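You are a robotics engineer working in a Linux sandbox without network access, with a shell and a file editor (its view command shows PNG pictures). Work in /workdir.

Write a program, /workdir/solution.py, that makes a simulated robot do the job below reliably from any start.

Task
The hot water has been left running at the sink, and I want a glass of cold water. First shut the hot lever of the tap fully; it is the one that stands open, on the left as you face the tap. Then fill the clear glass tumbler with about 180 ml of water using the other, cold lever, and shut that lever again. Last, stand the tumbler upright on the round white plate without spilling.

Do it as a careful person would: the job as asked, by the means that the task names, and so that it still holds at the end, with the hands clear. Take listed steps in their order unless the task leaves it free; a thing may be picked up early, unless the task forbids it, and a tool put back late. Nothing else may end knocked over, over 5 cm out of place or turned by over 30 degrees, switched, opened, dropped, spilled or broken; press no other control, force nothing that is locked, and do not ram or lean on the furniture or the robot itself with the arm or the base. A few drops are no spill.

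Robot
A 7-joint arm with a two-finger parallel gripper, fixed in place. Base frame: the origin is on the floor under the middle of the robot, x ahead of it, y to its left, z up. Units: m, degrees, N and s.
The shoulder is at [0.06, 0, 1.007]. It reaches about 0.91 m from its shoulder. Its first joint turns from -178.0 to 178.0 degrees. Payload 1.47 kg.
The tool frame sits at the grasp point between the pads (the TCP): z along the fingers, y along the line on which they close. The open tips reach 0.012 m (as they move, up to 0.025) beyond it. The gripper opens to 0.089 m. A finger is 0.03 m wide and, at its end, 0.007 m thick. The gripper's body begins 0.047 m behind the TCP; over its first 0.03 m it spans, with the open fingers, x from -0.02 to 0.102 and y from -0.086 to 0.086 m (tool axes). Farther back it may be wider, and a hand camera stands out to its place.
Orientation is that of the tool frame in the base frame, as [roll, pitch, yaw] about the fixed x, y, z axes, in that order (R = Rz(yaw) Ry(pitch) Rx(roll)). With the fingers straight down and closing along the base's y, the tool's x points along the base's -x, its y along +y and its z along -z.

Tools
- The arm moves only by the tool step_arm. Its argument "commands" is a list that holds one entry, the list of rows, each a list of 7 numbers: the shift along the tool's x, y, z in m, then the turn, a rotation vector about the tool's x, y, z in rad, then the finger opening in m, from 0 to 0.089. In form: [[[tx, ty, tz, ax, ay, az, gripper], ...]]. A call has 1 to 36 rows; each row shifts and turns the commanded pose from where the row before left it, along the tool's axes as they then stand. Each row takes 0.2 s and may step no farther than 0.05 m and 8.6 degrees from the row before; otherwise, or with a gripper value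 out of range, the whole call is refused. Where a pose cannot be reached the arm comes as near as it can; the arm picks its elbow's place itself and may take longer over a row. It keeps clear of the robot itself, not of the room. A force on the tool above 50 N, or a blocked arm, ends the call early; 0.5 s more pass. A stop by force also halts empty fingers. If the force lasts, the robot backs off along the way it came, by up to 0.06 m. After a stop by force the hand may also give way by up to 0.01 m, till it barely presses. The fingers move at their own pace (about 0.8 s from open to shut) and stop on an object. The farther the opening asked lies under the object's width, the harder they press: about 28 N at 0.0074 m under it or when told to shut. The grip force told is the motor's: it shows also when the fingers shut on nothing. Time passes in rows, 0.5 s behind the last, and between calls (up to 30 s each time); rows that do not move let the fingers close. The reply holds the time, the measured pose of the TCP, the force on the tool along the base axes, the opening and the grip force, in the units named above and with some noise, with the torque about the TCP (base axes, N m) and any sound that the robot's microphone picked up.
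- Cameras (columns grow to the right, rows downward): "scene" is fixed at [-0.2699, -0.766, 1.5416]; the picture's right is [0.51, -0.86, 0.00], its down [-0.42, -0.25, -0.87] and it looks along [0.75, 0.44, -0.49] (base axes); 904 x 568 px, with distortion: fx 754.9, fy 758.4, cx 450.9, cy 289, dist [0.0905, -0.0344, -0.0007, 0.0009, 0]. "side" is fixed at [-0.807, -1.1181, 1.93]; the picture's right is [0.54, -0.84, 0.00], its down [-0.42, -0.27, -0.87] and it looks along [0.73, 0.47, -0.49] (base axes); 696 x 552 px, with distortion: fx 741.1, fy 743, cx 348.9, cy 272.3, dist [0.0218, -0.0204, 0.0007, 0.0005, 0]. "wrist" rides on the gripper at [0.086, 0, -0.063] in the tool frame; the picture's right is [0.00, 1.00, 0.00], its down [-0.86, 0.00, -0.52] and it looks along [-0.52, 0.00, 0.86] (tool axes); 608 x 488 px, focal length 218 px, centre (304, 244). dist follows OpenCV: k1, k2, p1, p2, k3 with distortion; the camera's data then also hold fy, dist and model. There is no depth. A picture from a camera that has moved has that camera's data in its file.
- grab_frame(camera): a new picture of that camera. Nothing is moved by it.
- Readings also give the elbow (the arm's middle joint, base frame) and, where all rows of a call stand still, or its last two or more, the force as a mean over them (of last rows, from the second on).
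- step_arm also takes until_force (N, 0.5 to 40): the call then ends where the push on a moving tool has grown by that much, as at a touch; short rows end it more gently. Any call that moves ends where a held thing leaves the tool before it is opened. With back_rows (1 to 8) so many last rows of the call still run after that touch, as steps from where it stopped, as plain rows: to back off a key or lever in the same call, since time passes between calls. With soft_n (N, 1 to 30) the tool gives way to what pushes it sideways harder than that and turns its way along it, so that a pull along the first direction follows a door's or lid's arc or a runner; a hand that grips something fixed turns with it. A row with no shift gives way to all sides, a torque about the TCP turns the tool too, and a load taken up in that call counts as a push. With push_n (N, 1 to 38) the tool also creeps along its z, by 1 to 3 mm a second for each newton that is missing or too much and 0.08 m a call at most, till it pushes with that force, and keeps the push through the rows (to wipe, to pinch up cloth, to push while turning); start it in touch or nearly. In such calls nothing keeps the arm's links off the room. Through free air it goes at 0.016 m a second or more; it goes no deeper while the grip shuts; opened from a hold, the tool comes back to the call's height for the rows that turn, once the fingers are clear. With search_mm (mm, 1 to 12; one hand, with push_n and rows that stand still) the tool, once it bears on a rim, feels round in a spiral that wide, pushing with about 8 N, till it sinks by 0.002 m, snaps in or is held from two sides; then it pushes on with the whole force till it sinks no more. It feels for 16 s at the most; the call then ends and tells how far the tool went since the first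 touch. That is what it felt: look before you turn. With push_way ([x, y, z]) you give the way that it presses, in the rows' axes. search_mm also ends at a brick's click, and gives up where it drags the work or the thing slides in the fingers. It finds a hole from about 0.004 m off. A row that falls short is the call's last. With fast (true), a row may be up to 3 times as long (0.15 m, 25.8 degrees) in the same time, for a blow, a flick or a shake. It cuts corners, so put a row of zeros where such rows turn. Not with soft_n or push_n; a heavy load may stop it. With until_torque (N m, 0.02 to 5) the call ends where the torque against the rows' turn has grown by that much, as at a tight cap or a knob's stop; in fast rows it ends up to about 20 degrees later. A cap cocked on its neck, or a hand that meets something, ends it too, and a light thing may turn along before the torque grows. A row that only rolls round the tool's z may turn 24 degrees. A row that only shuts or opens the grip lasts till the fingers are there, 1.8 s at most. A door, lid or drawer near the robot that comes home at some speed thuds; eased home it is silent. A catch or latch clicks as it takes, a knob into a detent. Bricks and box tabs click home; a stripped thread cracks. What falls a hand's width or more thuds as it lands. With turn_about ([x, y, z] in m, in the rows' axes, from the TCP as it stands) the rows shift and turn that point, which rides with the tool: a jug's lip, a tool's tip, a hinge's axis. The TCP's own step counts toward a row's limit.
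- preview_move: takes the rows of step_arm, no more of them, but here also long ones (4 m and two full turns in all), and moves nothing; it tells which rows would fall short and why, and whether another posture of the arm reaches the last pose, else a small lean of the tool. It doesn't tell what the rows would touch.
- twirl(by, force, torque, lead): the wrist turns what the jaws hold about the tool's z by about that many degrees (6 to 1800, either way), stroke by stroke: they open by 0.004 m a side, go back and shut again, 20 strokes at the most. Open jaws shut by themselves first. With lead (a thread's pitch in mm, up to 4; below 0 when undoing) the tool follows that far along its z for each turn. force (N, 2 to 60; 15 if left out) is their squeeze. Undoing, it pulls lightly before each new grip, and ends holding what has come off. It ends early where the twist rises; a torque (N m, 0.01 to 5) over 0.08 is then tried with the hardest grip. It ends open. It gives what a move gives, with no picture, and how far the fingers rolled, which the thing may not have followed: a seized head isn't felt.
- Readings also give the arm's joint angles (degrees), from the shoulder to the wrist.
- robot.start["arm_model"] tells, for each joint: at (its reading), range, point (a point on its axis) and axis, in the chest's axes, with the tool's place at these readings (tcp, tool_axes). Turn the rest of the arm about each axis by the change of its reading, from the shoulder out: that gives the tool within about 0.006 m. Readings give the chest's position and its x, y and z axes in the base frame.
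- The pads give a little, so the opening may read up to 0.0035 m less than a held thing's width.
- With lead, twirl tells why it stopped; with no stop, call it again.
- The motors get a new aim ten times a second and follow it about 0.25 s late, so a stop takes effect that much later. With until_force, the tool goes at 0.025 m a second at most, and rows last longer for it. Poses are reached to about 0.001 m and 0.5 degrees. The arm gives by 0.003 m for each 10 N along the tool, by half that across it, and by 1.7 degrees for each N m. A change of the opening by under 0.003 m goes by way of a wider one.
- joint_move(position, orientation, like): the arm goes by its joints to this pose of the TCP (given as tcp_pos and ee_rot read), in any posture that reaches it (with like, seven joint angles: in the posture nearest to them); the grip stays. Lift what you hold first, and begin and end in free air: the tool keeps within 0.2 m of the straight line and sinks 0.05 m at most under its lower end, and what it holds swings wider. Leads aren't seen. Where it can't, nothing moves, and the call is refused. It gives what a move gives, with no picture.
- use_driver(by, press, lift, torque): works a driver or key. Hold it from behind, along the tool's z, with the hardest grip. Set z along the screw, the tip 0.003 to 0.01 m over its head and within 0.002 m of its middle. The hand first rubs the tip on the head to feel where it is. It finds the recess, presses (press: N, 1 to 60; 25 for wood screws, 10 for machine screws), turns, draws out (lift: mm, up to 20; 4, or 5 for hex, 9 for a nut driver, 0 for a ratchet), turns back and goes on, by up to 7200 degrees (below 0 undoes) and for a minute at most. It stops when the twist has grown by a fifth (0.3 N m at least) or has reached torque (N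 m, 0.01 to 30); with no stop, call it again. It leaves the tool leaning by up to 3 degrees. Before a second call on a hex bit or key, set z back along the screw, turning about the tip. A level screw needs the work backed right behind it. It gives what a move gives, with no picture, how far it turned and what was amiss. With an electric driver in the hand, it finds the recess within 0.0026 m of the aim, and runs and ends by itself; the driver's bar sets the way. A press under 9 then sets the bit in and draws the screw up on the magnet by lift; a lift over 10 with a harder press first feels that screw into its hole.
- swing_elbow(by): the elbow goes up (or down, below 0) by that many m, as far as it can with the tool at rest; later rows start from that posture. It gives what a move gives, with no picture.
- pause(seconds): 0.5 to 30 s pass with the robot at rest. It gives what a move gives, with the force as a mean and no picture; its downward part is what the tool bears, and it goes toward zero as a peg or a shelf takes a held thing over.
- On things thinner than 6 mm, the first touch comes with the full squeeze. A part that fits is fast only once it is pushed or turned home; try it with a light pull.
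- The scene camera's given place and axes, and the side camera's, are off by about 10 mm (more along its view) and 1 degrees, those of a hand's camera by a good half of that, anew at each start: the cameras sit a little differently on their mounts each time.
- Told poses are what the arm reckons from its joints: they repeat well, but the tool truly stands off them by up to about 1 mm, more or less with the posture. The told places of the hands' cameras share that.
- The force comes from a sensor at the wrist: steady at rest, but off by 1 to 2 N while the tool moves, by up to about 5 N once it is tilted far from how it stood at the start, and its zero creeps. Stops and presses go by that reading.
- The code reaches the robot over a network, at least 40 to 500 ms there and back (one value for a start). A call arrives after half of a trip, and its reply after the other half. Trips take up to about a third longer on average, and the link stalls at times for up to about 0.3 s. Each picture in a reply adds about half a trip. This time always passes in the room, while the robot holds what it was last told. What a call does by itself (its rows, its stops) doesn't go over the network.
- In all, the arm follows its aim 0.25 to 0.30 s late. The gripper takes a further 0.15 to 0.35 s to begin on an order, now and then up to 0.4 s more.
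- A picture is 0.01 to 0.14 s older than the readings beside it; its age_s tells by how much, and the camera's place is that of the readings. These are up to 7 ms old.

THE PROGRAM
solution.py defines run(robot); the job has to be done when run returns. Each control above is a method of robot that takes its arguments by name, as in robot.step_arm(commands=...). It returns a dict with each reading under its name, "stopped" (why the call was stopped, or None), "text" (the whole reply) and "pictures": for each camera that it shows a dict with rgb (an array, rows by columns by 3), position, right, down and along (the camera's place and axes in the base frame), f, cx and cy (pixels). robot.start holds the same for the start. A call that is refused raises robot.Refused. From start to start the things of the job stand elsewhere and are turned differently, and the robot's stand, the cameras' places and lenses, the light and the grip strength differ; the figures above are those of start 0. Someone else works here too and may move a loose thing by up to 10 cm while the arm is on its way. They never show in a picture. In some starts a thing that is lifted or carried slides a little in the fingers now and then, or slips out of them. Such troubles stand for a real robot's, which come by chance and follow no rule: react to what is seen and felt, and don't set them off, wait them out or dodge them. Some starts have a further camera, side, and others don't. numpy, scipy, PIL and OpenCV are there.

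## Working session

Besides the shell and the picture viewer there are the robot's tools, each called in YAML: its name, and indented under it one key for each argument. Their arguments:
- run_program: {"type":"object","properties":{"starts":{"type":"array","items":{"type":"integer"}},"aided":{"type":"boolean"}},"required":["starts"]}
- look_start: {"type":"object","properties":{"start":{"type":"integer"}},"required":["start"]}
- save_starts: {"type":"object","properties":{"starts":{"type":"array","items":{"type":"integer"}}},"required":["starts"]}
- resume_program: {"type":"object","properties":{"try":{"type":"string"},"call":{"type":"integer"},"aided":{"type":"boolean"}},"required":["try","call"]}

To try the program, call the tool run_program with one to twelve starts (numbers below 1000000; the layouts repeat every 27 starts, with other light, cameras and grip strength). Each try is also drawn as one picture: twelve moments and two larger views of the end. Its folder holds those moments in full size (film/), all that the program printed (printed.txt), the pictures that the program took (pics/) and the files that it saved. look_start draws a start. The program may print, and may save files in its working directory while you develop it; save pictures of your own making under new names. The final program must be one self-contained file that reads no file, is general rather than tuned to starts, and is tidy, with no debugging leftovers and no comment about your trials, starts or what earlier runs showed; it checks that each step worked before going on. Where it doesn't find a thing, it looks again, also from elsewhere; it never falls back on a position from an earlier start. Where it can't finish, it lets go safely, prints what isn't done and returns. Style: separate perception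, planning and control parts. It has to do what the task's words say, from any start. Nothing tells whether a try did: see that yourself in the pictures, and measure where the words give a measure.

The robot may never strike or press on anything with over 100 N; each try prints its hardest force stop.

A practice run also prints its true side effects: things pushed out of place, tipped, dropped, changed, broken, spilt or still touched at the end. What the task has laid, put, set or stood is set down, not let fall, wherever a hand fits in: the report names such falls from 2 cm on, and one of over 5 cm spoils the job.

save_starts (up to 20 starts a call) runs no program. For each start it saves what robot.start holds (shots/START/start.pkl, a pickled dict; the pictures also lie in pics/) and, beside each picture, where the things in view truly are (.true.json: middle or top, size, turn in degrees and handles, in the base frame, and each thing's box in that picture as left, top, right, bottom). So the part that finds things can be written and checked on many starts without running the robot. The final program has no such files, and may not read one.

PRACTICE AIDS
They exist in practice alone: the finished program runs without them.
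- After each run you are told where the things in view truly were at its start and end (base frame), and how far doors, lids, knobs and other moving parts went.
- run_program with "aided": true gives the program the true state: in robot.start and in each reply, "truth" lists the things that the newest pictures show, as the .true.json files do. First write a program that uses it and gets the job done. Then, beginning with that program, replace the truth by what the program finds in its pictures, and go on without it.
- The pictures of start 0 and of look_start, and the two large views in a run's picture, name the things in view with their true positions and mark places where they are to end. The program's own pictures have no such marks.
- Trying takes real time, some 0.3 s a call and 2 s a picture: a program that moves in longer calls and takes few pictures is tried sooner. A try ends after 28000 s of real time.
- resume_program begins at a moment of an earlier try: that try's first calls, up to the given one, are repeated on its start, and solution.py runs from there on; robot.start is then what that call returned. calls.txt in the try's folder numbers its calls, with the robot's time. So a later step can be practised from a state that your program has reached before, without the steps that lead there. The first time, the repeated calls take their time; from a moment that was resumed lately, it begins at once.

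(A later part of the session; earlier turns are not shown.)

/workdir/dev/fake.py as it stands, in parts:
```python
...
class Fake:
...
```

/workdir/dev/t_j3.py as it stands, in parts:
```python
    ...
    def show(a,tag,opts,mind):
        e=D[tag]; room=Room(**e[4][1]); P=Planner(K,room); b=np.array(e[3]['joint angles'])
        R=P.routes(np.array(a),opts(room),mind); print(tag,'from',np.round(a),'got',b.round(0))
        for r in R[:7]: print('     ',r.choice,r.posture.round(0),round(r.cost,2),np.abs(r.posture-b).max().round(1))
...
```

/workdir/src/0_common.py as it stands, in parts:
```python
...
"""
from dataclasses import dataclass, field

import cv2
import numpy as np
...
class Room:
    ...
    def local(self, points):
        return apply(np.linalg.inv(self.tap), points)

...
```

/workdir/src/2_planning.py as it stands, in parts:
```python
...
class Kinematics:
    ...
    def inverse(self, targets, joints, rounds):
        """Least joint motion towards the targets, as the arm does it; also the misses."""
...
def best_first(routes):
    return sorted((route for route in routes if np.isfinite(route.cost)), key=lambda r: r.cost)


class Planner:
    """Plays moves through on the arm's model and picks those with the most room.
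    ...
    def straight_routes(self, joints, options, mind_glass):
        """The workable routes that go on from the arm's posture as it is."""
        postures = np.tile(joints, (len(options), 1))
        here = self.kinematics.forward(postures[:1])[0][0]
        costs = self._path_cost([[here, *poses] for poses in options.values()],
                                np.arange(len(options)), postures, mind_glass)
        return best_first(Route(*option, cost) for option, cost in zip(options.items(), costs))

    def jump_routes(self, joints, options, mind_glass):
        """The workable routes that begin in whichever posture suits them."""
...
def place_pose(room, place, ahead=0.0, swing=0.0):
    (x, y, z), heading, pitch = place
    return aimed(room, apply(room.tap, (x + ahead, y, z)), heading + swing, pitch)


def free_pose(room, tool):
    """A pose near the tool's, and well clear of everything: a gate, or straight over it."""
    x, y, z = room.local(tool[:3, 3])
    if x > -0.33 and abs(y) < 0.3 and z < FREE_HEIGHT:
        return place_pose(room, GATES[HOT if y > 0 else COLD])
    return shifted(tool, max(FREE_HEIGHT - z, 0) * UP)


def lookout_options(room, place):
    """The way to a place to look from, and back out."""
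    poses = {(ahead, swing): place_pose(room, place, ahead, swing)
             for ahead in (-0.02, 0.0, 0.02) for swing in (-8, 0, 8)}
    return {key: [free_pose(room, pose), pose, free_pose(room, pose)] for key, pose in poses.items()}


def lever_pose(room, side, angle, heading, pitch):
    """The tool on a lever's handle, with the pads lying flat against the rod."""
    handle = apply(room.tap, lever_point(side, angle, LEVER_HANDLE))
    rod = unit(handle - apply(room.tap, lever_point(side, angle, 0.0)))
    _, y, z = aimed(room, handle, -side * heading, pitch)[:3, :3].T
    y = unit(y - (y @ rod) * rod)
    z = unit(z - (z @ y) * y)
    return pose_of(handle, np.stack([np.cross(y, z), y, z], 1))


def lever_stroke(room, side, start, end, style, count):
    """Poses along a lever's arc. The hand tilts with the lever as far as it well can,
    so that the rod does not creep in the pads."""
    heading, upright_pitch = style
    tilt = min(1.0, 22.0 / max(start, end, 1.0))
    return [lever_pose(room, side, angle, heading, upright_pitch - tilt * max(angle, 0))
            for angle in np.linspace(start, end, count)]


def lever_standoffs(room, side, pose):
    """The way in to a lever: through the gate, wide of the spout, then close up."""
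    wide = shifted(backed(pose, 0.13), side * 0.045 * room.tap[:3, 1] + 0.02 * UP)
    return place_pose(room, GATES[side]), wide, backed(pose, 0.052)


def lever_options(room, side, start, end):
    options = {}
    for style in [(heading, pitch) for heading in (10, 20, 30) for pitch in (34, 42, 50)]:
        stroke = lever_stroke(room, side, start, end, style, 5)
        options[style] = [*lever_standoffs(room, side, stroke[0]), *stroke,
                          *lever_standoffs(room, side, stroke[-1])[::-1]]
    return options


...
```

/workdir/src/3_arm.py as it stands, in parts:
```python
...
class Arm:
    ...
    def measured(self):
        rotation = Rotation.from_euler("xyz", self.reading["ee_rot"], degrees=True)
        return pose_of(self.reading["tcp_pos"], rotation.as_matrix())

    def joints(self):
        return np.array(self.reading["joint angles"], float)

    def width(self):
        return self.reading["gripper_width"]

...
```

```bash
cd /workdir && cat src/1_perception.py
```

```text
# ======================================================================================
# Perception
# ======================================================================================

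NOTHING, FINGERS, ROOM = range(3)


class View:
    """A picture and its camera. For the hand's camera also the tool's pose and opening."""

    def __init__(self, picture, tool=None, opening=None):
        self.lens, self.tool, self.opening = picture, tool, opening
        smooth = cv2.GaussianBlur(picture["rgb"].astype(np.float32), (0, 0), 0.6)
        self.image = np.log(smooth + 0.15 * smooth.mean())      # contrasts, whatever the light
        axes = np.stack([picture["right"], picture["down"], picture["along"]], 1)
        self.told = pose_of(picture["position"], Rotation.from_matrix(axes).as_matrix())
        self.remount(np.eye(4))

    def remount(self, mount):
        """Corrects the camera's told pose, and marks what each pixel shows."""
        self.pose = self.told @ mount
        self.shows = np.full(self.image.shape[:2], ROOM, np.float32)
        if self.tool is None:
            return
        inner, tip = self.opening / 2 - 0.003, 0.030 - 0.17 * self.opening
        corners = np.array([(x, y, z) for x in (-0.018, 0.018) for y, z in (
            (inner, tip), (inner + 0.013, tip), (inner + 0.028, tip - 0.045),
            (inner - 0.003, tip - 0.045), (0.086, -0.04))])
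        for side in (1, -1):
            pixels = self.project(apply(self.tool, corners * (1, side, 1)))
            cv2.fillConvexPoly(self.shows, cv2.convexHull(pixels.astype(np.int32)), FINGERS)
        self.shows[int(self.project(apply(self.tool, (0.03, 0, -0.0495)))[1]):] = NOTHING

    def scale(self, point):
        """Pixels to the metre at that point."""
        return self.lens["f"] / np.linalg.norm(point - self.pose[:3, 3])

    def project(self, points, pose=None):
        """The pixels of points; far off the picture for those behind the camera."""
        x, y, z = np.moveaxis(apply(np.linalg.inv(self.pose if pose is None else pose), points),
                              -1, 0)
        x, y = x / np.maximum(z, 1e-6), y / np.maximum(z, 1e-6)
        if "dist" in self.lens:
            k1, k2, p1, p2, k3 = self.lens["dist"]
            r2 = np.minimum(x * x + y * y, 1.0)
            gain = 1 + r2 * (k1 + r2 * (k2 + r2 * k3))
            x, y = (x * gain + 2 * p1 * x * y + p2 * (r2 + 2 * x * x),
                    y * gain + 2 * p2 * x * y + p1 * (r2 + 2 * y * y))
        lens = self.lens
        pixels = [lens["f"] * x + lens["cx"], lens.get("fy", lens["f"]) * y + lens["cy"]]
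        return np.clip(np.stack(pixels, -1), -1e4, 1e4)

    def sample(self, pixels, over=ROOM):
        """The colours at pixels, and whether these show the room (or else the fingers)."""
        shape, count = pixels.shape[:-1], pixels.size // 2
        grid = np.resize(pixels.astype(np.float32), (count // 1024 + 1, 1024, 2))
        colours = cv2.remap(self.image, grid, None, cv2.INTER_LINEAR,
                            borderMode=cv2.BORDER_REPLICATE).reshape(-1, 3)
        clear = cv2.remap(self.shows, grid, None, cv2.INTER_NEAREST).ravel() >= over
        return colours[:count].reshape(*shape, 3), clear[:count].reshape(shape)

    def from_above(self, frame, xs, ys, height):
        """The picture redrawn on a level grid (rows along x) of a frame."""
        x, y = np.meshgrid(xs, ys, indexing="ij")
        return self.sample(self.project(apply(frame, np.stack([x, y, 0 * x + height], -1))))

    def profiles(self, outline, reach, over):
        """Colours across an outline, from its outside to its inside.

        Gives the outline's pixels, its normals in the picture, the offsets along these,
        the colours there, and which profiles are in clear view.
        """
        pixels = self.project(outline.points)
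        along = unit(self.project(outline.points + 1e-4 * outline.along) - pixels)
        inward = self.project(outline.points + 1e-4 * outline.inward) - pixels
        normals = unit(inward - np.sum(inward * along, 1, keepdims=True) * along)
        offsets = np.arange(-reach - 4, reach + 4.1, 0.5)
        colours, clear = self.sample(
            pixels[:, None, None] + offsets[:, None, None] * normals[:, None, None]
            + np.arange(-2, 3)[:, None] * along[:, None, None], over)
        return pixels, normals, offsets, colours.mean(2), clear.all((1, 2))

    def trace(self, outline, reach, response, over=ROOM):
        """Where an outline's edge really lies in the picture, within reach (pixels)."""
        pixels, normals, offsets, colours, clear = self.profiles(outline, reach, over)
        strength = response(colours)
        near = np.where(np.abs(offsets) <= reach, np.exp(-0.5 * (offsets / reach) ** 2), 0)
        best = np.clip(np.argmax(strength * near, 1), 1, len(offsets) - 2)
        before, peak, after = (strength[np.arange(len(best)), best + i] for i in (-1, 0, 1))
        between = np.clip(0.5 * (before - after) / np.minimum(before - 2 * peak + after, -1e-6),
                          -1, 1)
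        shifts = offsets[best] + 0.5 * between
        weights = np.clip(peak / 0.04, 0, 1) * clear
        return Trace(pixels + shifts[:, None] * normals, normals, weights, np.mean(clear))


@dataclass
class Outline:
    """Points on an edge, with its direction and the direction to its inside."""
    points: np.ndarray
    along: np.ndarray
    inward: np.ndarray

    def placed(self, pose):
        rotation = pose[:3, :3].T
        return Outline(apply(pose, self.points), self.along @ rotation, self.inward @ rotation)

    def __add__(self, other):
        return Outline(np.vstack([self.points, other.points]), np.vstack([self.along, other.along]),
                       np.vstack([self.inward, other.inward]))


@dataclass
class Trace:
    """Pixels found on an edge, its normals, how distinct it is (0 to 1), and the share in view."""
    pixels: np.ndarray
    normals: np.ndarray
    weights: np.ndarray
    in_view: float

    def misses(self, pixels):
        return self.weights * np.sum((pixels - self.pixels) * self.normals, 1)

    def support(self, pixels, within):
        """The share of the outline that lies on a distinct edge. A third of it may be hidden."""
        close = np.abs(np.sum((pixels - self.pixels) * self.normals, 1)) < within
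        return np.mean(self.weights * close) / max(self.in_view, 0.67)


def slope(profiles):
    return 2 * gaussian_filter1d(profiles, 1.2, axis=1, order=1)


def darker_inside(colours):
    return -slope(colours.mean(2))


def whiter_inside(colours):
    return slope(colours[..., 2])


def any_change(colours):
    return np.linalg.norm(slope(colours), axis=2) / np.sqrt(3)


def blueness(colours):
    return colours[..., 1:].mean(-1) - colours[..., 0]


def bluer_inside(colours):
    return 2 * slope(blueness(colours))


def dark_line(scale):
    """The response to the glass's lip, as thick as it looks at that scale."""
    width = np.hypot(2.0, 0.0014 * scale)
    return lambda colours: 1.6 * width ** 2 * gaussian_filter1d(colours.mean(2), width, 1, order=2)


def segment(start, end, inward, count):
    points = np.linspace(start, end, count)
    return Outline(points, np.tile(unit(points[-1] - points[0]), (count, 1)),
                   np.tile(np.array(inward, float), (count, 1)))


def circle(radius, height, count=72, first=0.0, last=360.0, centre=(0, 0)):
    angles = np.radians(first + (last - first) * (np.arange(count) + 0.5) / count)
    outward = np.stack([np.cos(angles), np.sin(angles), 0 * angles], 1)
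    return Outline((*centre, height) + radius * outward, np.cross(UP, outward), -outward)


def rounded_box(box, corner, height, spacing=0.012):
    x0, x1, y0, y1 = np.add(box, (corner, -corner, corner, -corner))
    centres = np.array([(x1, y1), (x0, y1), (x0, y0), (x1, y0), (x1, y1)])
    parts = []
    for quarter, (here, there) in enumerate(zip(centres, centres[1:])):
        parts.append(circle(corner, height, int(1.6 * corner / spacing),
                            90 * quarter, 90 * quarter + 90, here))
        outward = turn(np.pi / 2 * quarter * UP)[:, 1]
        parts.append(segment((*here, height) + corner * outward,
                             (*there, height) + corner * outward, -outward,
                             int(np.linalg.norm(there - here) / spacing)))
    return sum(parts[1:], parts[0])


def finger_outline(opening):
    """The edges of the open fingers that the hand's camera sees against the room."""
    parts = []
    for side in (1, -1):
        pad, back = side * opening / 2, side * (opening / 2 + 0.0075)
        edge = pad + side * 0.0009
        parts += [segment((0.010, edge, 0.012), (-0.009, edge, 0.012), (0, side, 0), 10),
                  segment((-0.014, pad, 0.006), (-0.014, pad, -0.018), (0, side, 0), 10),
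                  segment((0.015, back, 0.010), (0.015, back, 0.002), (0, -side, 0), 5),
                  segment((0.015, pad + side * 0.0025, 0.0106),
                          (0.015, back - side * 0.0025, 0.0106), (0, 0, -1), 3)]
    return sum(parts[1:], parts[0])


BASIN_EDGES = rounded_box(BASINS[0], 0.05, WORKTOP) + rounded_box(BASINS[1], 0.05, WORKTOP)
RIM_EDGE = rounded_box(SINK_RIM, 0.02, (WORKTOP + DECK) / 2)
COUNTER_EDGE = segment((COUNTER_FRONT, SINK_RIM[2], WORKTOP),
                       (COUNTER_FRONT, COUNTER_CORNER, WORKTOP), (-1, 0, 0), 80)


def find_sink(views):
    """The tap's frame to a few centimetres, and by what factor it beats any other place.

    The pictures are laid on the counter's plane, and the sink's outline is tried wherever
    the robot could face it and reach the tap.
    """
    cell, half = 0.006, 128
    xs, ys = np.arange(-0.8, 1.9, cell), np.arange(-1.8, 1.8, cell)
    slopes, seen = 0, 0
    for view in views:
        colours, clear = view.from_above(np.eye(4), xs, ys, WORKTOP)
        shade = cv2.GaussianBlur(colours.mean(2), (0, 0), 1.0)
        clear = cv2.erode(clear.astype(np.float32), np.ones((5, 5)))
        gradient = np.stack(np.gradient(shade), -1) * clear[..., None]
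        slopes = slopes + gradient / (np.linalg.norm(gradient, axis=-1, keepdims=True) + 0.04)
        seen = seen + clear
    slopes = cv2.GaussianBlur(slopes / np.sqrt(np.maximum(seen, 1))[..., None], (0, 0), 1.5)
    x, y = np.meshgrid(xs[half:-half], ys[half:-half], indexing="ij")
    yaws, scores = np.radians(np.arange(-75, 75.1, 1.5)), []
    for yaw in yaws:
        outline = (BASIN_EDGES + RIM_EDGE + COUNTER_EDGE).placed(yawed(0, 0, yaw))
        template = np.zeros((2 * half + 1, 2 * half + 1, 2), np.float32)
        rows, columns = np.round(outline.points[:, :2] / cell).astype(int).T + half
        np.add.at(template, (rows, columns), -outline.inward[:, :2])
        before_counter = x * np.cos(yaw) + y * np.sin(yaw) > -COUNTER_FRONT
        scores.append(cv2.matchTemplate(slopes.astype(np.float32), template, cv2.TM_CCORR)
                      * (before_counter & (np.hypot(x, y) < 1.1)))
    scores = np.array(scores)
    turned, row, column = np.unravel_index(np.argmax(scores), scores.shape)
    elsewhere = np.hypot(x - x[row, column], y - y[row, column]) > 0.15
    return (yawed(x[row, column], y[row, column], yaws[turned]),
            scores.max() / max(scores[:, elsewhere].max(), 1e-6))


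def fit_sink(views, tap, mount, reaches):
    """Refines the tap's frame and the hand camera's mount together.

    The sink's edges and the fingers' have to fit in all the hand's pictures. Also gives the
    support for the basins in the best of them.
    """
    def unpack(x):
        return tap @ yawed(*x[:3]), pose_of(x[3:6], turn(x[6:9]))

    spread = np.r_[0.05, 0.05, 0.1, np.full(3, 0.008), np.full(3, 0.012)]
    x = np.r_[0, 0, 0, mount[:3, 3], Rotation.from_matrix(mount[:3, :3]).as_rotvec()]
    for reach in reaches:
        frame, mount = unpack(x)
        room_edges, hand_edges = [], []
        for view in views:
            view.remount(mount)
            for outline, response in ((BASIN_EDGES, darker_inside), (RIM_EDGE, any_change)):
                trace = view.trace(outline.placed(frame), reach, response)
                room_edges.append((view, outline, trace))
            if view.opening > 0.087:
                fingers = finger_outline(view.opening).placed(view.tool)
                trace = view.trace(fingers, 2 * reach, darker_inside, NOTHING)
                hand_edges.append((view, fingers, trace))

        def misses(x):
            frame, mount = unpack(x)
            return np.concatenate(
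                [trace.misses(view.project(apply(frame, outline.points), view.told @ mount))
                 for view, outline, trace in room_edges]
                + [0.5 * trace.misses(view.project(outline.points, view.told @ mount))
                   for view, outline, trace in hand_edges] + [x / spread])

        x = least_squares(misses, x, loss="cauchy", f_scale=reach / 4, x_scale=spread,
                          max_nfev=8).x
    frame, mount = unpack(x)
    for view in views:
        view.remount(mount)
    return frame, mount, max(trace.support(view.project(apply(frame, outline.points)), 1.5)
                             for view, outline, trace in room_edges if outline is BASIN_EDGES)


def ring_colours(view, centres, radius, band, over):
    """Colours just outside, on and just inside level circles; and where these are in view."""
    ring = circle(1.0, 0.0, 36).points
    pixels = [view.project(centres[:, None] + (radius + step) * ring) for step in (band, 0, -band)]
    colours, clear = zip(*(view.sample(part, over) for part in pixels))
    return colours, np.all(clear, 0)


def rim_evidence(view, centres, over=ROOM):
    """How much of a thin dark ring there is round each centre (0 to 1)."""
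    band = 0.0015 + 1.7 / view.scale(centres.mean(0))
    colours, clear = ring_colours(view, centres, RIM_RADIUS, band, over)
    outer, on, inner = (c.mean(2) for c in colours)
    return np.mean(clear * np.clip((np.minimum(outer, inner) - on) / 0.06, 0, 1), 1)


def disc_evidence(view, centres):
    """How much of a white disc's edge there is round each centre (0 to 1)."""
    (outer, _, inner), clear = ring_colours(view, centres, PLATE_RADIUS, 0.008, ROOM)
    return np.mean(clear * np.clip((inner - outer)[..., 2] / 0.15, -1, 1), 1)


def counter_grid(room, step, near=None):
    """Places on the counter where a thing could stand: all, or those round a last known one."""
    if near is None:
        x, y = np.meshgrid(np.arange(-0.48, WALL, step), np.arange(-0.8, 0.95, step))
    else:
        x, y = np.meshgrid(*(c + np.arange(-0.13, 0.13, step) for c in room.local(near)[:2]))
    x0, x1, y0, y1 = *BASINS[0][:2], BASINS[1][2], BASINS[0][3]
    keep = ~((x0 < x) & (x < x1) & (y0 < y) & (y < y1))
    return apply(room.tap, np.stack([x[keep], y[keep], np.full(keep.sum(), WORKTOP)], 1))


def fit_round_thing(view, feet, scores, outline, response, reach):
    """Fits an outline at the likeliest feet. Gives the best foot and its support."""
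    found = []
    for _ in range(4):
        foot = first = feet[np.argmax(scores)]
        scores = np.where(np.linalg.norm(feet - first, axis=1) < 0.02, -1, scores)
        for within in (reach, 2.5):
            trace = view.trace(outline.placed(pose_of(foot)), within, response)
            shift = least_squares(
                lambda x: np.r_[trace.misses(view.project(outline.points + foot + (*x, 0))), x],
                np.zeros(2), loss="cauchy", x_scale=0.001).x
            foot = foot + (*shift, 0)
        found.append((trace.support(view.project(outline.points + foot), 1.2), foot))
    support, foot = max(found, key=lambda entry: entry[0])
    return foot, support


GLASS_RIM = circle(RIM_RADIUS, RIM_HEIGHT)
PLATE_EDGE = circle(PLATE_RADIUS, PLATE_RIM_HEIGHT, 90)


def find_glass(view, room, near=None):
    """The foot of the glass as it stands on the counter or the plate, or None."""
    feet = room.ground(counter_grid(room, 0.003 if near is None else 0.002, near))
    if not len(feet):
        return None
    scores = rim_evidence(view, feet + RIM_HEIGHT * UP)
    lip = dark_line(view.scale(feet[np.argmax(scores)] + RIM_HEIGHT * UP))
    foot, support = fit_round_thing(view, feet, scores, GLASS_RIM, lip, 4)
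    distinct = rim_evidence(view, foot[None] + RIM_HEIGHT * UP)[0] > 0.45
    return foot if support > 0.6 and distinct else None


def find_plate(view, room, near=None):
    """The point of the counter under the plate's middle, or None."""
    feet = counter_grid(room, 0.005, near)
    scores = disc_evidence(view, feet + PLATE_RIM_HEIGHT * UP)
    foot, support = fit_round_thing(view, feet, scores, PLATE_EDGE, whiter_inside, 7)
    return foot if support > 0.7 else None


def fit_held_glass(view, centre):
    """Fits the pose of the glass to a ring about that centre. Also gives its support."""
    def posed(x):
        axes = turn(x[3] * view.tool[:3, 1] + x[4] * level_ahead(view.tool))
        return pose_of(centre + x[:3] - RIM_HEIGHT * axes[:, 2], axes)

    def pixels(x):
        return view.project(apply(posed(x), GLASS_RIM.points))

    x, spread, scale = np.zeros(5), np.array([0.005, 0.005, 0.005, 0.03, 0.005]), view.scale(centre)
    for reach in (0.0025 * scale, 0.0015 * scale):
        trace = view.trace(GLASS_RIM.placed(posed(x)), reach, dark_line(scale), FINGERS)
        x = least_squares(lambda x: np.r_[trace.misses(pixels(x)), x / spread], x,
                          loss="cauchy", x_scale=spread, max_nfev=15).x
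    return posed(x), trace.support(pixels(x), 0.0007 * scale)


def find_held_glass(view):
    """The glass's pose between the fingers, wherever it has slid to; None if it is not there.

    The highest good ring is the lip; the water's edge makes a lower one.
    """
    for top in np.arange(0.032, -0.03, -0.012):
        forward, up = np.mgrid[-0.015:0.025:0.001, top - 0.012:top:0.001].reshape(2, -1, 1)
        centres = view.tool[:3, 3] + forward * level_ahead(view.tool) + up * UP
        likeliest = centres[np.argmax(rim_evidence(view, centres, FINGERS))]
        glass, support = fit_held_glass(view, likeliest)
        if support > 0.75:
            return glass
    return None


def inner_radius(height):
    return np.interp(height, (FLOOR_HEIGHT, GLASS_HEIGHT), (FLOOR_RADIUS, MOUTH_RADIUS))


def water_volume(view, glass):
    """The millilitres in the held glass, from the bluish edge of the water; None if none shows."""
    ahead = level_ahead(view.tool)
    heights, forward = np.mgrid[FLOOR_HEIGHT + 0.004:GLASS_HEIGHT - 0.005:0.001,
                                -0.003:0.0031:0.001].reshape(2, -1, 1)
    (outer, _, inner), clear = ring_colours(view, apply(glass, heights * UP) + forward * ahead,
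                                            inner_radius(heights)[..., None], 0.001, FINGERS)
    best = np.argmax(np.mean(clear * np.clip(blueness(inner - outer), -0.05, 0.05), 1))

    def edge(x):
        return circle(inner_radius(x[2]), 0.0).placed(
            pose_of(apply(glass, x[2] * UP) + (*x[:2], 0)))

    x = np.r_[forward[best] * ahead[:2], heights[best]]
    for reach in (3, 2):
        trace = view.trace(edge(x), reach, bluer_inside, FINGERS)
        x = least_squares(lambda x: trace.misses(view.project(edge(x).points)), x,
                          loss="cauchy", x_scale=0.001, max_nfev=15).x
    low, high = FLOOR_RADIUS, inner_radius(x[2])
    volume = 1e6 * np.pi / 3 * (x[2] - FLOOR_HEIGHT) * (low ** 2 + low * high + high ** 2)
    return volume if trace.support(view.project(edge(x).points), 1.0) > 0.72 else None


def across_tube(view, lines, radius, offsets):
    """Colours across tubes with these middle lines, at offsets that count in radii."""
    aside = radius * unit(np.cross(np.gradient(lines, axis=-2), lines - view.pose[:3, 3]))
    points = lines[..., None, :] + aside[..., None, :] * np.reshape(offsets, (-1, 1))
    colours, clear = view.sample(view.project(points))
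    return colours, clear.all(-1)


def find_lever(view, room, side):
    """A lever's angle, or None. The view has to be from the other side of the tap.

    From there the rod stands against a plain ground, and its underside is a dark band.
    """
    angles, radii = np.arange(-6, 86, 0.5), np.linspace(0.03, LEVER_LENGTH - 0.006, 20)
    rods = apply(room.tap, lever_point(side, angles[:, None], radii))
    thickness = np.interp(radii, (0.02, LEVER_LENGTH), ROD_RADII)[:, None]
    colours, clear = across_tube(view, rods, side * thickness, (-1.3, 0.65, 1.7))
    over, band, under = np.moveaxis(colours.mean(-1), -1, 0)
    scores = np.mean(clear * (np.minimum(over, under) - band), 1)
    return angles[np.argmax(scores)] if scores.max() > 0.2 else None


def find_swivel(views, room):
    """How far the spout is swung round, from the streaks that its chrome shows; or None."""
    angles, offsets = np.arange(-60.0, 60.1), np.linspace(-2.2, 2.2, 23)
    middles = np.abs(offsets[1:] + offsets[:-1]) / 2
    spouts = apply(room.tap, [spout_line(angle)[24:] for angle in angles])
    scores = 0
    for view in views:
        colours, clear = across_tube(view, spouts, SPOUT_RADIUS, offsets)
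        streaks = np.linalg.norm(np.diff(colours, axis=-2), axis=-1)
        streaks = streaks / (streaks + 0.1)
        inside, outside = streaks[..., middles < 1], streaks[..., middles > 1.2]
        scores = scores + np.mean(clear * (inside.mean(-1) - outside.mean(-1)), 1)
    return angles[np.argmax(scores)] if scores.max() > 0.2 else None
```

```bash
cd /workdir && cat dev/fake.py dev/wrap.py dev/build.sh dev/t_hot2.py dev/lib.py
```

```text
# kinematic stand-in for the robot: checks the program's flow and its planning without pictures
import sys,time; sys.path.insert(0,'/workdir/dev')
import util
exec(''.join(open(f'/workdir/src/{f}.py').read() for f in ('0_common','1_perception','2_planning','3_arm','4_job')))
np.set_printoptions(precision=3,suppress=True,linewidth=200)
class Fake:
    class Refused(Exception): pass
    def __init__(s,i,move=None,pmove=None):
        s.start=util.load(i); T=util.truth(i); s.room=Room(util.frame_from(T)); s.K=Kinematics(s.start); s.q=np.array(s.start['joint angles'])
        s.room.glass=np.r_[T['tumbler']['centre'][:2],WORKTOP]; s.room.plate=np.r_[T['plate']['top'][:2],WORKTOP]; s.lev={HOT:60.,COLD:0.}
        s.cmd=s.K.forward(s.q[None])[0][0]; s.open=.089; s.w=.089; s.held=None; s.onlever=None; s.t=0; s.vol=0; s.worst={}; s.jumps=0; s.move=move; s.pmove=pmove; s.calls=0; s.pics=0
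    def reply(s,stop=None):
        s.calls+=1; s.t+=.3
        return {'tcp_pos':s.cmd[:3,3].copy(),'ee_rot':Rotation.from_matrix(s.cmd[:3,:3]).as_euler('xyz',degrees=True),'joint angles':s.q.copy(),'gripper_width':s.w,'stopped':stop,'time_s':s.t}
    def note(s,k,v):
        if v<s.worst.get(k,(9,))[0]: s.worst[k]=(round(float(v),3),round(s.t))
    def check(s):
        C,R=s.K.balls(s.q[None]); T=s.K.forward(s.q[None])[0][0]
        s.note('arm',(distance_to_room(s.room,C,False)-R).min())
        f=apply(T,[[x,y*(s.w/2+d),z] for x in (-.015,.015) for y in (1,-1) for d,z in ((.007,.02),(.03,-.035))])
        s.note('fing',np.linalg.norm(s.room.local(f)[:,None]-spout_line(0)[9:],axis=-1).min()-.011)
        s.note('lim',np.minimum(s.q-s.K.limits[:,0],s.K.limits[:,1]-s.q).min()/100)
    def step_arm(s,commands,until_force=None,soft_n=None):
        rows=commands[0]; assert 1<=len(rows)<=36; s.t+=.5
        for r in rows:
            assert np.linalg.norm(r[:3])<=.05 and np.degrees(np.linalg.norm(r[3:6]))<=8.6,r
            s.t+=max(.2,np.linalg.norm(r[:3])/.025 if until_force else 0); new=s.cmd@pose_of(r[:3],turn(r[3:6])); stop=None
            if s.held is not None:
                foot=apply(new,s.held); g=s.room.ground(foot)
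                if foot[2]<g[2]-.0005: new=shifted(new,g-foot); foot=g; stop='force'; assert until_force
                s.room.glass=foot
                if np.linalg.norm((foot-s.room.outlet())[:2])<.038: s.vol+=.2*.75*s.lev[COLD]
            if s.onlever:
                x,_,z=s.room.local(new[:3,3]); a=np.degrees(np.arctan2(-x,z-LEVER_AXIS_HEIGHT))
                if a<-3: new=s.cmd; stop='force'; assert until_force
                s.lev[s.onlever]=max(a,0)
            q,miss=s.K.inverse(new[None],s.q[None],6); s.note('-jerk',-np.abs(q[0]-s.q).max()/100); s.q=q[0]; s.cmd=new; s.note('-miss',-miss[0]); s.check()
            if r[6]!=s.open:
                s.open=s.w=r[6]; s.held=s.onlever=None; p=new[:3,3]
                for side in (HOT,COLD):
                    if r[6]==0 and np.linalg.norm(apply(s.room.tap,lever_point(side,s.lev[side],LEVER_HANDLE))-p)<.01: s.onlever=side; s.w=.013
                if r[6]==ON_GLASS and np.linalg.norm(held_foot(new)-s.room.glass)<.01: s.held=apply(np.linalg.inv(new),s.room.glass); s.w=.078
            if s.move is not None and np.linalg.norm(new[:3,3]-s.room.glass)<.18: s.room.glass=s.room.glass+s.room.tap[:3,:3]@np.r_[s.move,0]; s.move=None
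            if s.pmove is not None and s.held is not None and s.vol>100 and s.lev[COLD]<1: s.room.plate=s.room.plate+s.room.tap[:3,:3]@np.r_[s.pmove,0]; s.pmove=None
            if stop: return s.reply(stop)
        return s.reply()
    def joint_move(s,position,orientation,like):
        a,b=s.q,np.array(like); s.jumps+=1; s.t+=1+np.abs(b-a).max()/45
        for u in np.linspace(0,1,20): s.q=a+u*(b-a); s.check()
        s.cmd=pose_of(position,Rotation.from_euler('xyz',orientation,degrees=True).as_matrix()); return s.reply()
    def pause(s,seconds): s.t+=seconds+.5; return s.reply()
    def grab_frame(s,camera): s.pics+=1; s.t+=.3; return {'pictures':{'wrist':None}}
class View:
    def __init__(s,p,tool=None,opening=None): s.tool=tool
    def remount(s,m): pass
find_sink=lambda v:(R.room.tap,2); fit_sink=lambda v,t,m,r:(R.room.tap,m,1); find_swivel=lambda v,r:0.; find_lever=lambda v,r,side:R.lev[side]
find_glass=lambda v,r,near=None:R.room.glass.copy(); find_plate=lambda v,r,near=None:R.room.plate.copy(); find_held_glass=lambda v:pose_of(R.room.glass); water_volume=lambda v,g:R.vol
_reach=Job.reach; LOG=[]
def reach(self,o,m):
    r=_reach(self,o,m); LOG.append('NONE' if r is None else ('J' if r.posture is not None else '')+'%.1f'%r.cost); return r
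Job.reach=reach
if __name__=='__main__':
    print=lambda *a,_p=print,**k: None if a[0].startswith(('Done','The glass holds')) else _p(*a,**k)
    for a in sys.argv[1:]:
        i,*m=a.split(','); m=[float(x) for x in m]; R=Fake(int(i),m[:2] or None,m[2:] or None); LOG.clear(); t=time.process_time(); run(R)
        print(a,' '.join(LOG),'| t',round(R.t),'calls',R.calls,'pics',R.pics,'cpu',round(time.process_time()-t),'vol',round(R.vol),R.worst,flush=True)

# ---- development wrapper
import pickle, sys, time, traceback
np.set_printoptions(precision=4, suppress=True, linewidth=200)
_run = run
class _Logged:
    def __init__(s, robot):
        s.r = robot; s.start = robot.start; s.Refused = robot.Refused; s.last = robot.start; s.T = {}
        s.log = [('start', robot.start['pictures'], robot.start.get('truth', []), robot.start, None)]; s.note(robot.start)
    def note(s, r):
        for t in r.get('truth', []): s.T[t['name']] = t
    def __getattr__(s, n):
        def f(**k):
            try: r = getattr(s.r, n)(**k)
            except s.Refused as e: print('   refused', n, e); raise
            s.note(r)
            if n == 'grab_frame':
                fr = sys._getframe(2); names = []
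                while fr and len(names) < 2:
                    if fr.f_code.co_name not in ('look_from', '<lambda>', '<listcomp>', '<dictcomp>'): names.append(fr.f_code.co_name)
                    fr = fr.f_back
                tag = f'{len(s.log)}_{names[0]}'; job = sys._getframe(1).f_locals.get('self')
                s.log.append((tag, r['pictures'], r.get('truth', []), {a: b for a, b in s.last.items() if a != 'pictures'}, job and (job.mount, job.room and dict(vars(job.room)))))
                print(tag, s.last['time_s'], np.round(s.last['joint angles']).astype(int), [(t['name'][:4], t.get('now', t.get('centre')), t.get('tilt')) for t in r.get('truth', []) if t['name'] in ('hot tap', 'cold tap', 'tumbler')])
            elif 'tcp_pos' in r: s.last = r
            return r
        return f
def run(robot):
    global _L
    _L = L = _Logged(robot); t0 = time.process_time()
    try: _run(L)
    finally:
        print('cpu', time.process_time() - t0, 'time', L.last['time_s']); pickle.dump(L.log, open('log.pkl', 'wb'))
cd /workdir; cat src/0_common.py src/1_perception.py src/2_planning.py src/3_arm.py src/4_job.py "$@" > solution.py; python3 -m pyflakes solution.py 2>/dev/null; python3 -c "import ast;ast.parse(open('solution.py').read())"
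from fake import *
import fake
np.set_printoptions(precision=1,suppress=True,linewidth=220)
def stroke(room, side, start, end, style, count):
    heading, up, tl = style
    tilt = min(1.0, tl / max(start, end, 1.0))
    return [lever_pose(room, side, angle, heading, up - tilt * max(angle, 0)) for angle in np.linspace(start, end, count)]
ST=[(h,p,t) for t in (22,10) for h in (10,20,30,40) for p in (34,42,50)]; print(ST)
for i in (0,1,2,3,4,5,6,7,8,10,11,14,16,18,21):
    R=Fake(i); P=Planner(R.K,R.room); g=place_pose(R.room,GATES[HOT]); x,y=R.room.tap[:2,3]; b=np.degrees(np.arctan2(g[1,3],g[0,3]-.06))
    q=R.K.inverse(g[None],np.array([[b,-40,0,125,0,60,0.]]),40)[0][0]; o={}
    for st in ST:
        s=stroke(R.room,HOT,60,-12,st,5); o[st]=[*lever_standoffs(R.room,HOT,s[0]),*s,*lever_standoffs(R.room,HOT,s[-1])[::-1]]
    c={r.choice:r.cost for r in P.straight_routes(q,o,True)}; print(str(i).rjust(2),np.array([c.get(s,np.inf) for s in ST]))
import sys; sys.path.insert(0,'/workdir/dev')
from refcal import getlog,RUNS,load,truth,frame_from,mont,pickle,glob
for f in ('0_common','1_perception','2_planning'): exec(open(f'/workdir/src/{f}.py').read())
np.set_printoptions(precision=4,suppress=True,linewidth=200)
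CAL=pickle.load(open('/workdir/dev/refcal.pkl','rb'))
def toolof(r): return pose_of(r['tcp_pos'],Rotation.from_euler('xyz',r['ee_rot'],degrees=True).as_matrix())
def viewof(e,mount=None):
    v=View(e[1]['wrist'],toolof(e[3]),e[3]['gripper_width'])
    if mount is not None: v.remount(mount)
    v.truth={t['name']:t for t in e[2]}; v.tag=e[0]; v.reading=e[3]
    return v
def refmount(d): x=CAL[d]; return pose_of(x[:3],turn(x[3:6]))
def vec(M): return np.r_[M[:3,3]*1000,np.degrees(Rotation.from_matrix(M[:3,:3]).as_rotvec())].round(2)
def run_of(d):
    L=getlog(d); return {e[0]:e for e in L},frame_from({t['name']:t for t in L[0][2]})
def draw(v,pts,scale=2,col=(0,255,0),im=None):
    if im is None: im=cv2.resize(v.lens['rgb'][...,::-1].copy(),None,fx=scale,fy=scale,interpolation=cv2.INTER_CUBIC)
    for p in pts: cv2.circle(im,tuple(np.round((p+.5)*scale-.5).astype(int).tolist()),1,col,-1)
    return im
def plot(series,xr,yr,size=(600,300),title='',dots=False):
    im=np.full((size[1],size[0],3),255,np.uint8); cols=[(0,0,0),(200,0,0),(0,150,0),(0,0,220),(200,0,200),(0,150,200),(150,150,0),(120,120,120)]
    f=lambda x,y: np.stack([(np.asarray(x)-xr[0])/(xr[1]-xr[0])*size[0],size[1]-(np.asarray(y)-yr[0])/(yr[1]-yr[0])*size[1]],-1).astype(np.int32)
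    cv2.polylines(im,[f(xr,[0,0])],False,(200,200,200))
    for i,(x,y) in enumerate(series):
        if dots:
            for p in f(x,y): cv2.circle(im,tuple(p.tolist()),2,cols[i%8],-1)
        else: cv2.polylines(im,[f(x,y)],False,cols[i%8],1,cv2.LINE_AA)
    cv2.putText(im,title,(5,15),0,.5,(0,0,0)); cv2.rectangle(im,(0,0),(size[0]-1,size[1]-1),(0,0,0)); return im
def nominal(tool):
    a=level_ahead(tool); return pose_of(tool[:3,3]+GRASP_SHORT*a-GRASP_HEIGHT*UP)
```

```bash
cd /workdir/dev && (timeout 500 python3 fake.py 2 14 16 > /tmp/a.txt 2>&1 &) ; timeout 500 python3 t_hot2.py; sleep 20; cat /tmp/a.txt
```

```text
[(10, 34, 22), (10, 42, 22), (10, 50, 22), (20, 34, 22), (20, 42, 22), (20, 50, 22), (30, 34, 22), (30, 42, 22), (30, 50, 22), (40, 34, 22), (40, 42, 22), (40, 50, 22), (10, 34, 10), (10, 42, 10), (10, 50, 10), (20, 34, 10), (20, 42, 10), (20, 50, 10), (30, 34, 10), (30, 42, 10), (30, 50, 10), (40, 34, 10), (40, 42, 10), (40, 50, 10)]
 0 [ inf  5.   inf  inf  1.8  inf  inf  2.3  inf  inf 10.9  inf  inf  inf  inf  2.1  inf  inf  inf  inf  inf  8.9  6.5  inf]
 1 [ inf  inf  inf  8.5 10.4  inf  7.9  8.6  inf  inf  inf  inf  inf  inf  inf  9.2  3.5  inf  7.4  4.5  inf  6.5  inf  inf]
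 2 [ inf  inf  inf  inf 10.   inf  inf  8.3  inf  inf  9.1  inf  inf  inf  inf  8.4  5.2  inf  7.1 15.2  inf  5.1 10.8  inf]
 3 [ inf  inf  inf  9.8 10.3  inf  inf  8.6  inf  inf  inf  inf  inf  inf  inf  9.4  3.6  inf  7.4  4.5  inf  6.5  inf  inf]
 4 [ inf  inf  inf  8.7  8.9  inf  9.2  8.   inf  inf  8.9  inf  inf  inf  inf  7.6 11.6  inf  6.9  9.9  inf  7.2 10.1  inf]
 5 [ inf  inf  inf  8.7  9.1  inf  8.7  8.   inf  inf  8.8  inf  inf  inf  inf  7.8  8.5  inf  6.8 10.7  inf  6.3 10.3  inf]
 6 [12.5  3.1  inf  inf 10.6  inf  inf  inf  inf  inf  inf  inf  9.5  3.6  inf  8.9  2.4  inf  inf 10.6  inf  inf 12.1  inf]
 7 [12.4  3.1  inf  inf 10.6  inf  inf  inf  inf  inf  inf  inf  9.5  3.6  inf  8.9  2.4  inf  inf 10.5  inf  inf 12.1  inf]
 8 [ inf  4.8  inf  inf  1.8  inf  inf  2.4  inf  inf 10.8  inf  inf  inf  inf  2.   inf  inf  inf  inf  inf  8.8  6.2  inf]
10 [ inf  inf  inf  8.6 10.5  inf  8.   8.7  inf  inf  inf  inf  inf  inf  inf  9.3  3.5  inf  7.4  4.4  inf  6.5  inf  inf]
11 [ inf  inf  inf  9.8 10.3  inf  inf  8.6  inf  inf  inf  inf  inf  inf  inf  9.4  3.6  inf  7.4  4.5  inf  6.5  inf  inf]
14 [inf inf inf inf inf inf inf inf inf inf inf inf inf inf inf inf 4.2 inf inf 5.3 inf inf inf inf]
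16 [inf inf inf inf inf inf inf inf inf inf 5.2 inf inf inf inf inf inf inf inf inf inf inf inf inf]
18 [inf inf inf inf inf inf inf inf inf inf inf inf inf inf inf inf inf inf inf inf inf inf inf inf]
21 [inf inf inf 5.4 2.6 inf 4.9 inf inf inf inf inf inf inf inf 2.1 3.  inf 1.9 inf inf inf inf inf]
2 0.3 0.5 0.1 0.5 J3.5 0.4 J1.5 0.6 1.4 J1.6 0.6 0.6 | t 293 calls 119 pics 34 cpu 12 vol 178 {'-jerk': (-0.149, 34), '-miss': (-0.0, 293), 'arm': (0.02, 163), 'fing': (0.047, 226), 'lim': (0.135, 60)}
14 0.3 0.6 0.2 0.5 J3.5 0.4 J1.5 0.6 1.4 1.4 0.7 0.8 | t 291 calls 121 pics 34 cpu 10 vol 178 {'-jerk': (-0.169, 234), '-miss': (-0.0, 291), 'arm': (0.02, 162), 'fing': (0.047, 228), 'lim': (0.121, 251)}
```

```bash
cd /workdir/dev && cat > t_hot3.py <<'EOF'
from fake import *
import fake
np.set_printoptions(precision=1,suppress=True,linewidth=220)
def stroke(room, side, start, end, style, count):
    heading, up, tl = style
    tilt = min(1.0, tl / max(start, end, 1.0))
    return [lever_pose(room, side, angle, heading, up - tilt * max(angle, 0)) for angle in np.linspace(start, end, count)]
ST=[(h,p,t) for t in (22,12) for h in (10,20,30,40) for p in (34,42)]
G={'gate':GATES[HOT],'front':((-.34,.20,1.15),-10,32),'front2':((-.36,.22,1.17),-15,28)}
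for i in map(int,sys.argv[1:]):
    R=Fake(i); P=Planner(R.K,R.room); g=place_pose(R.room,GATES[COLD]); b=np.degrees(np.arctan2(g[1,3],g[0,3]-.06))
    q=R.K.inverse(g[None],np.array([[b,-40,0,125,0,60,0.]]),40)[0][0]
    print(i,'shoulder',R.room.local(R.K.shoulder).round(2).tolist(),'q',q.round())
    for name,gp in G.items():
        o={}
        for st in ST:
            s=stroke(R.room,HOT,60,-12,st,5); o[st]=[place_pose(R.room,gp),*lever_standoffs(R.room,HOT,s[0])[1:],*s,*lever_standoffs(R.room,HOT,s[-1])[::-1]]
        rs=best_first(P.straight_routes(q,o,True)+P.jump_routes(q,o,True))
        for t in (22,12):
            for r in [r for r in rs if r.choice[2]==t][:1]+[r for r in rs if r.choice[2]==t and r.posture is None][:1]:
                print('   ',name,r.choice,'%.1f'%r.cost,None if r.posture is None else r.posture.round())
EOF
(timeout 550 python3 t_hot3.py 2 14 > /tmp/a.txt 2>&1 &) ; timeout 550 python3 t_hot3.py 16 18; sleep 5; cat /tmp/a.txt
```

```text
16 shoulder [-0.69, 0.28, 1.01] q [-77.   7. -46.  77.  44.  88. -75.]
    gate (20, 42, 22) 2.7 [-24. -64. -19. 129. -19.  73.   0.]
    gate (30, 34, 12) 2.4 [-36. -61. -16. 129.  -9.  70.  -9.]
    gate (10, 42, 12) 11.1 None
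    front (20, 42, 22) 2.5 [-35. -66. -21. 158. -39.  30.  25.]
    front (30, 34, 12) 2.4 [-54. -63.  -5. 161.  -3.  24.  -2.]
    front2 (20, 42, 22) 2.6 [-39. -71. -11. 160. -39.  33.  33.]
    front2 (40, 42, 22) 5.3 None
    front2 (30, 34, 12) 2.4 [-61. -71.   6. 163.   4.  26.   2.]
18 shoulder [-0.74, 0.13, 1.01] q [-63. -22. -29. 105.  19.  67. -51.]
    gate (30, 34, 22) 3.3 [ 30. -61. -21. 124. -50.  86.  46.]
    gate (10, 42, 22) 9.0 None
    gate (30, 34, 12) 3.1 [ 30. -61. -21. 124. -50.  86.  46.]
    front (30, 34, 22) 3.2 [ 27. -61. -31. 146. -82.  70.  76.]
    front (30, 34, 12) 3.0 [ 27. -61. -31. 146. -82.  70.  76.]
    front2 (30, 34, 22) 3.1 [ 34. -59. -25. 145. -83.  81.  84.]
    front2 (30, 34, 12) 2.9 [ 34. -59. -25. 145. -83.  81.  84.]
2 shoulder [-0.78, 0.14, 1.01] q [-17. -17. -29. 101.  22.  66. -51.]
    gate (30, 34, 22) 3.5 [ 75. -58. -26. 122. -52.  82.  43.]
    gate (10, 34, 22) 10.0 None
    gate (20, 34, 12) 3.3 [-56. -60.  28. 122.  49.  79. -34.]
    gate (30, 34, 12) 7.2 None
    front (30, 34, 22) 3.4 [ 72. -56. -36. 142. -84.  64.  75.]
    front (30, 42, 22) 8.1 None
    front (30, 34, 12) 3.2 [ 72. -56. -36. 142. -84.  64.  75.]
    front (40, 34, 12) 5.3 None
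    front2 (30, 34, 22) 3.3 [ 77. -55. -30. 142. -86.  76.  83.]
    front2 (30, 42, 22) 7.9 None
    front2 (30, 34, 12) 3.1 [ 77. -55. -30. 142. -86.  76.  83.]
    front2 (40, 34, 12) 4.9 None
14 shoulder [-0.79, 0.13, 1.01] q [-61. -15. -28. 100.  22.  65. -50.]
    gate (30, 34, 22) 3.5 [ 32. -55. -29. 120. -53.  81.  44.]
    gate (30, 34, 12) 3.4 [ 32. -55. -29. 120. -53.  81.  44.]
    front (30, 34, 22) 3.5 [ 29. -52. -38. 139. -85.  63.  76.]
    front (40, 34, 12) 3.1 [-31. -36.  -2. 143. -51.  25.  60.]
    front2 (30, 34, 22) 3.4 [ 34. -52. -33. 139. -87.  74.  84.]
    front2 (30, 34, 12) 3.2 [ 34. -52. -33. 139. -87.  74.  84.]
```

```bash
cd /workdir && python3 - <<'EOF'
p='src/2_planning.py'; s=open(p).read()
old=s[s.index('def lever_stroke'):s.index('def lever_standoffs')]
new='''def lever_stroke(room, side, start, end, style, count):
    """Poses along a lever's arc. The hand tilts with the lever as far as the style allows,
    so that the rod creeps little in the pads."""
    heading, upright_pitch, most_tilt = style
    tilt = min(1.0, most_tilt / max(start, end, 1.0))
    return [lever_pose(room, side, angle, heading, upright_pitch - tilt * max(angle, 0))
            for angle in np.linspace(start, end, count)]


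'''
s=s.replace(old,new)
s=s.replace("for style in [(heading, pitch) for heading in (10, 20, 30) for pitch in (34, 42, 50)]:","for style in product((10, 20, 30, 40), (34, 42), (22, 12)):")
open(p,'w').write(s)
p='src/0_common.py'; s=open(p).read()
s=s.replace("from dataclasses import dataclass, field\n","from dataclasses import dataclass, field\nfrom itertools import product\n")
open(p,'w').write(s)
p='dev/wrap.py'; s=open(p).read()
s=s.replace("def run(robot):",'''def _spy(owner, name, show):
    get = (lambda: owner[name]) if isinstance(owner, dict) else (lambda: getattr(owner, name))
    inner = get()
    def f(*a, **k):
        r = inner(*a, **k); print('   ', name, show(r, *a)); return r
    if isinstance(owner, dict): owner[name] = f
    else: setattr(owner, name, f)
_G = globals()
_spy(_G, 'find_sink', lambda r, *a: (r[0][:2, 3], round(float(np.degrees(np.arctan2(r[0][1, 0], r[0][0, 0]))), 1), round(float(r[1]), 2)))
_spy(_G, 'fit_sink', lambda r, *a: (r[0][:2, 3], round(float(np.degrees(np.arctan2(r[0][1, 0], r[0][0, 0]))), 2), r[1][:3, 3], round(float(r[2]), 2)))
for _n in ('find_swivel', 'find_lever', 'find_glass', 'find_plate', 'water_volume'): _spy(_G, _n, lambda r, *a: r)
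_spy(Job, 'reach', lambda r, j, *a: r and (r.choice, round(float(r.cost), 2), r.posture is not None))
_spy(Job, 'check_hold', lambda r, j: (round(float(j.sag), 4), j.arm.width(), r[1] is not None and round(float(np.degrees(np.arccos(min(r[1][2, 2], 1)))), 1)))
_spy(Job, 'lower', lambda r, *a: round(float(r), 4))
_spy(Job, 'dip', lambda r, j, a, b, s: round(float(s), 2))
_spy(Job, 'press_home', lambda r, j: (j.room.local(j.arm.measured()[:3, 3]), j.arm.width()))
_spy(Arm, 'jump', lambda r, arm, p, q: (r, np.round(q).astype(int), np.round(arm.joints()).astype(int)))
def run(robot):''')
s=s.replace("            elif 'tcp_pos' in r: s.last = r\n","            elif 'tcp_pos' in r:\n                s.last = r\n                if r.get('stopped'): print('    stopped', r['time_s'], r['stopped'], r['ft_force'], np.round(r['joint angles']).astype(int))\n")
open(p,'w').write(s)
EOF
cd dev; (timeout 550 python3 fake.py 14 16 > /tmp/a.txt 2>&1 &) ; timeout 550 python3 fake.py 18 2; sleep 5; cat /tmp/a.txt; cd ..; sh dev/build.sh dev/wrap.py; awk 'length>100' src/*.py
```

```text
18 0.2 0.5 0.2 0.5 J3.1 0.7 J1.4 0.5 1.6 J1.3 0.5 1.0 | t 304 calls 125 pics 36 cpu 13 vol 178 {'-jerk': (-0.119, 83), '-miss': (-0.0, 304), 'arm': (0.02, 163), 'fing': (0.047, 227), 'lim': (0.08, 59)}
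2 0.3 0.5 0.1 0.5 J3.3 0.5 1.0 0.5 1.4 J1.6 0.6 0.6 | t 287 calls 118 pics 34 cpu 12 vol 178 {'-jerk': (-0.144, 27), '-miss': (-0.0, 286), 'arm': (0.02, 156), 'fing': (0.038, 72), 'lim': (0.144, 60)}
14 0.3 0.6 0.2 0.5 J3.4 0.4 0.8 0.5 1.4 J1.7 0.6 0.6 | t 285 calls 120 pics 34 cpu 12 vol 178 {'-jerk': (-0.157, 14), '-miss': (-0.0, 285), 'arm': (0.02, 156), 'fing': (0.038, 71), 'lim': (0.153, 59)}
16 0.4 0.5 0.2 0.3 2.3 0.4 J2.0 0.8 J1.8 J2.1 0.5 0.5 | t 296 calls 123 pics 35 cpu 12 vol 178 {'-jerk': (-0.171, 33), '-miss': (-0.0, 296), 'arm': (0.02, 161), 'fing': (0.047, 225), 'lim': (0.183, 60)}
    return {key: [free_pose(room, pose), pose, free_pose(room, pose)] for key, pose in poses.items()}
```

```bash
cd /workdir && python3 - <<'EOF'
p='src/2_planning.py'; s=open(p).read()
old=s[s.index('def lookout_options'):s.index('def lever_pose')]
new='''def lookout_options(room, place):
    """The way to a place to look from, and back out."""
    options = {}
    for nudge in product((-0.02, 0.0, 0.02), (-8, 0, 8)):
        pose = place_pose(room, place, *nudge)
        options[nudge] = [free_pose(room, pose), pose, free_pose(room, pose)]
    return options


'''
s=s.replace(old,new); open(p,'w').write(s)
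EOF
sh dev/build.sh dev/wrap.py
```

```text
(no output)
```

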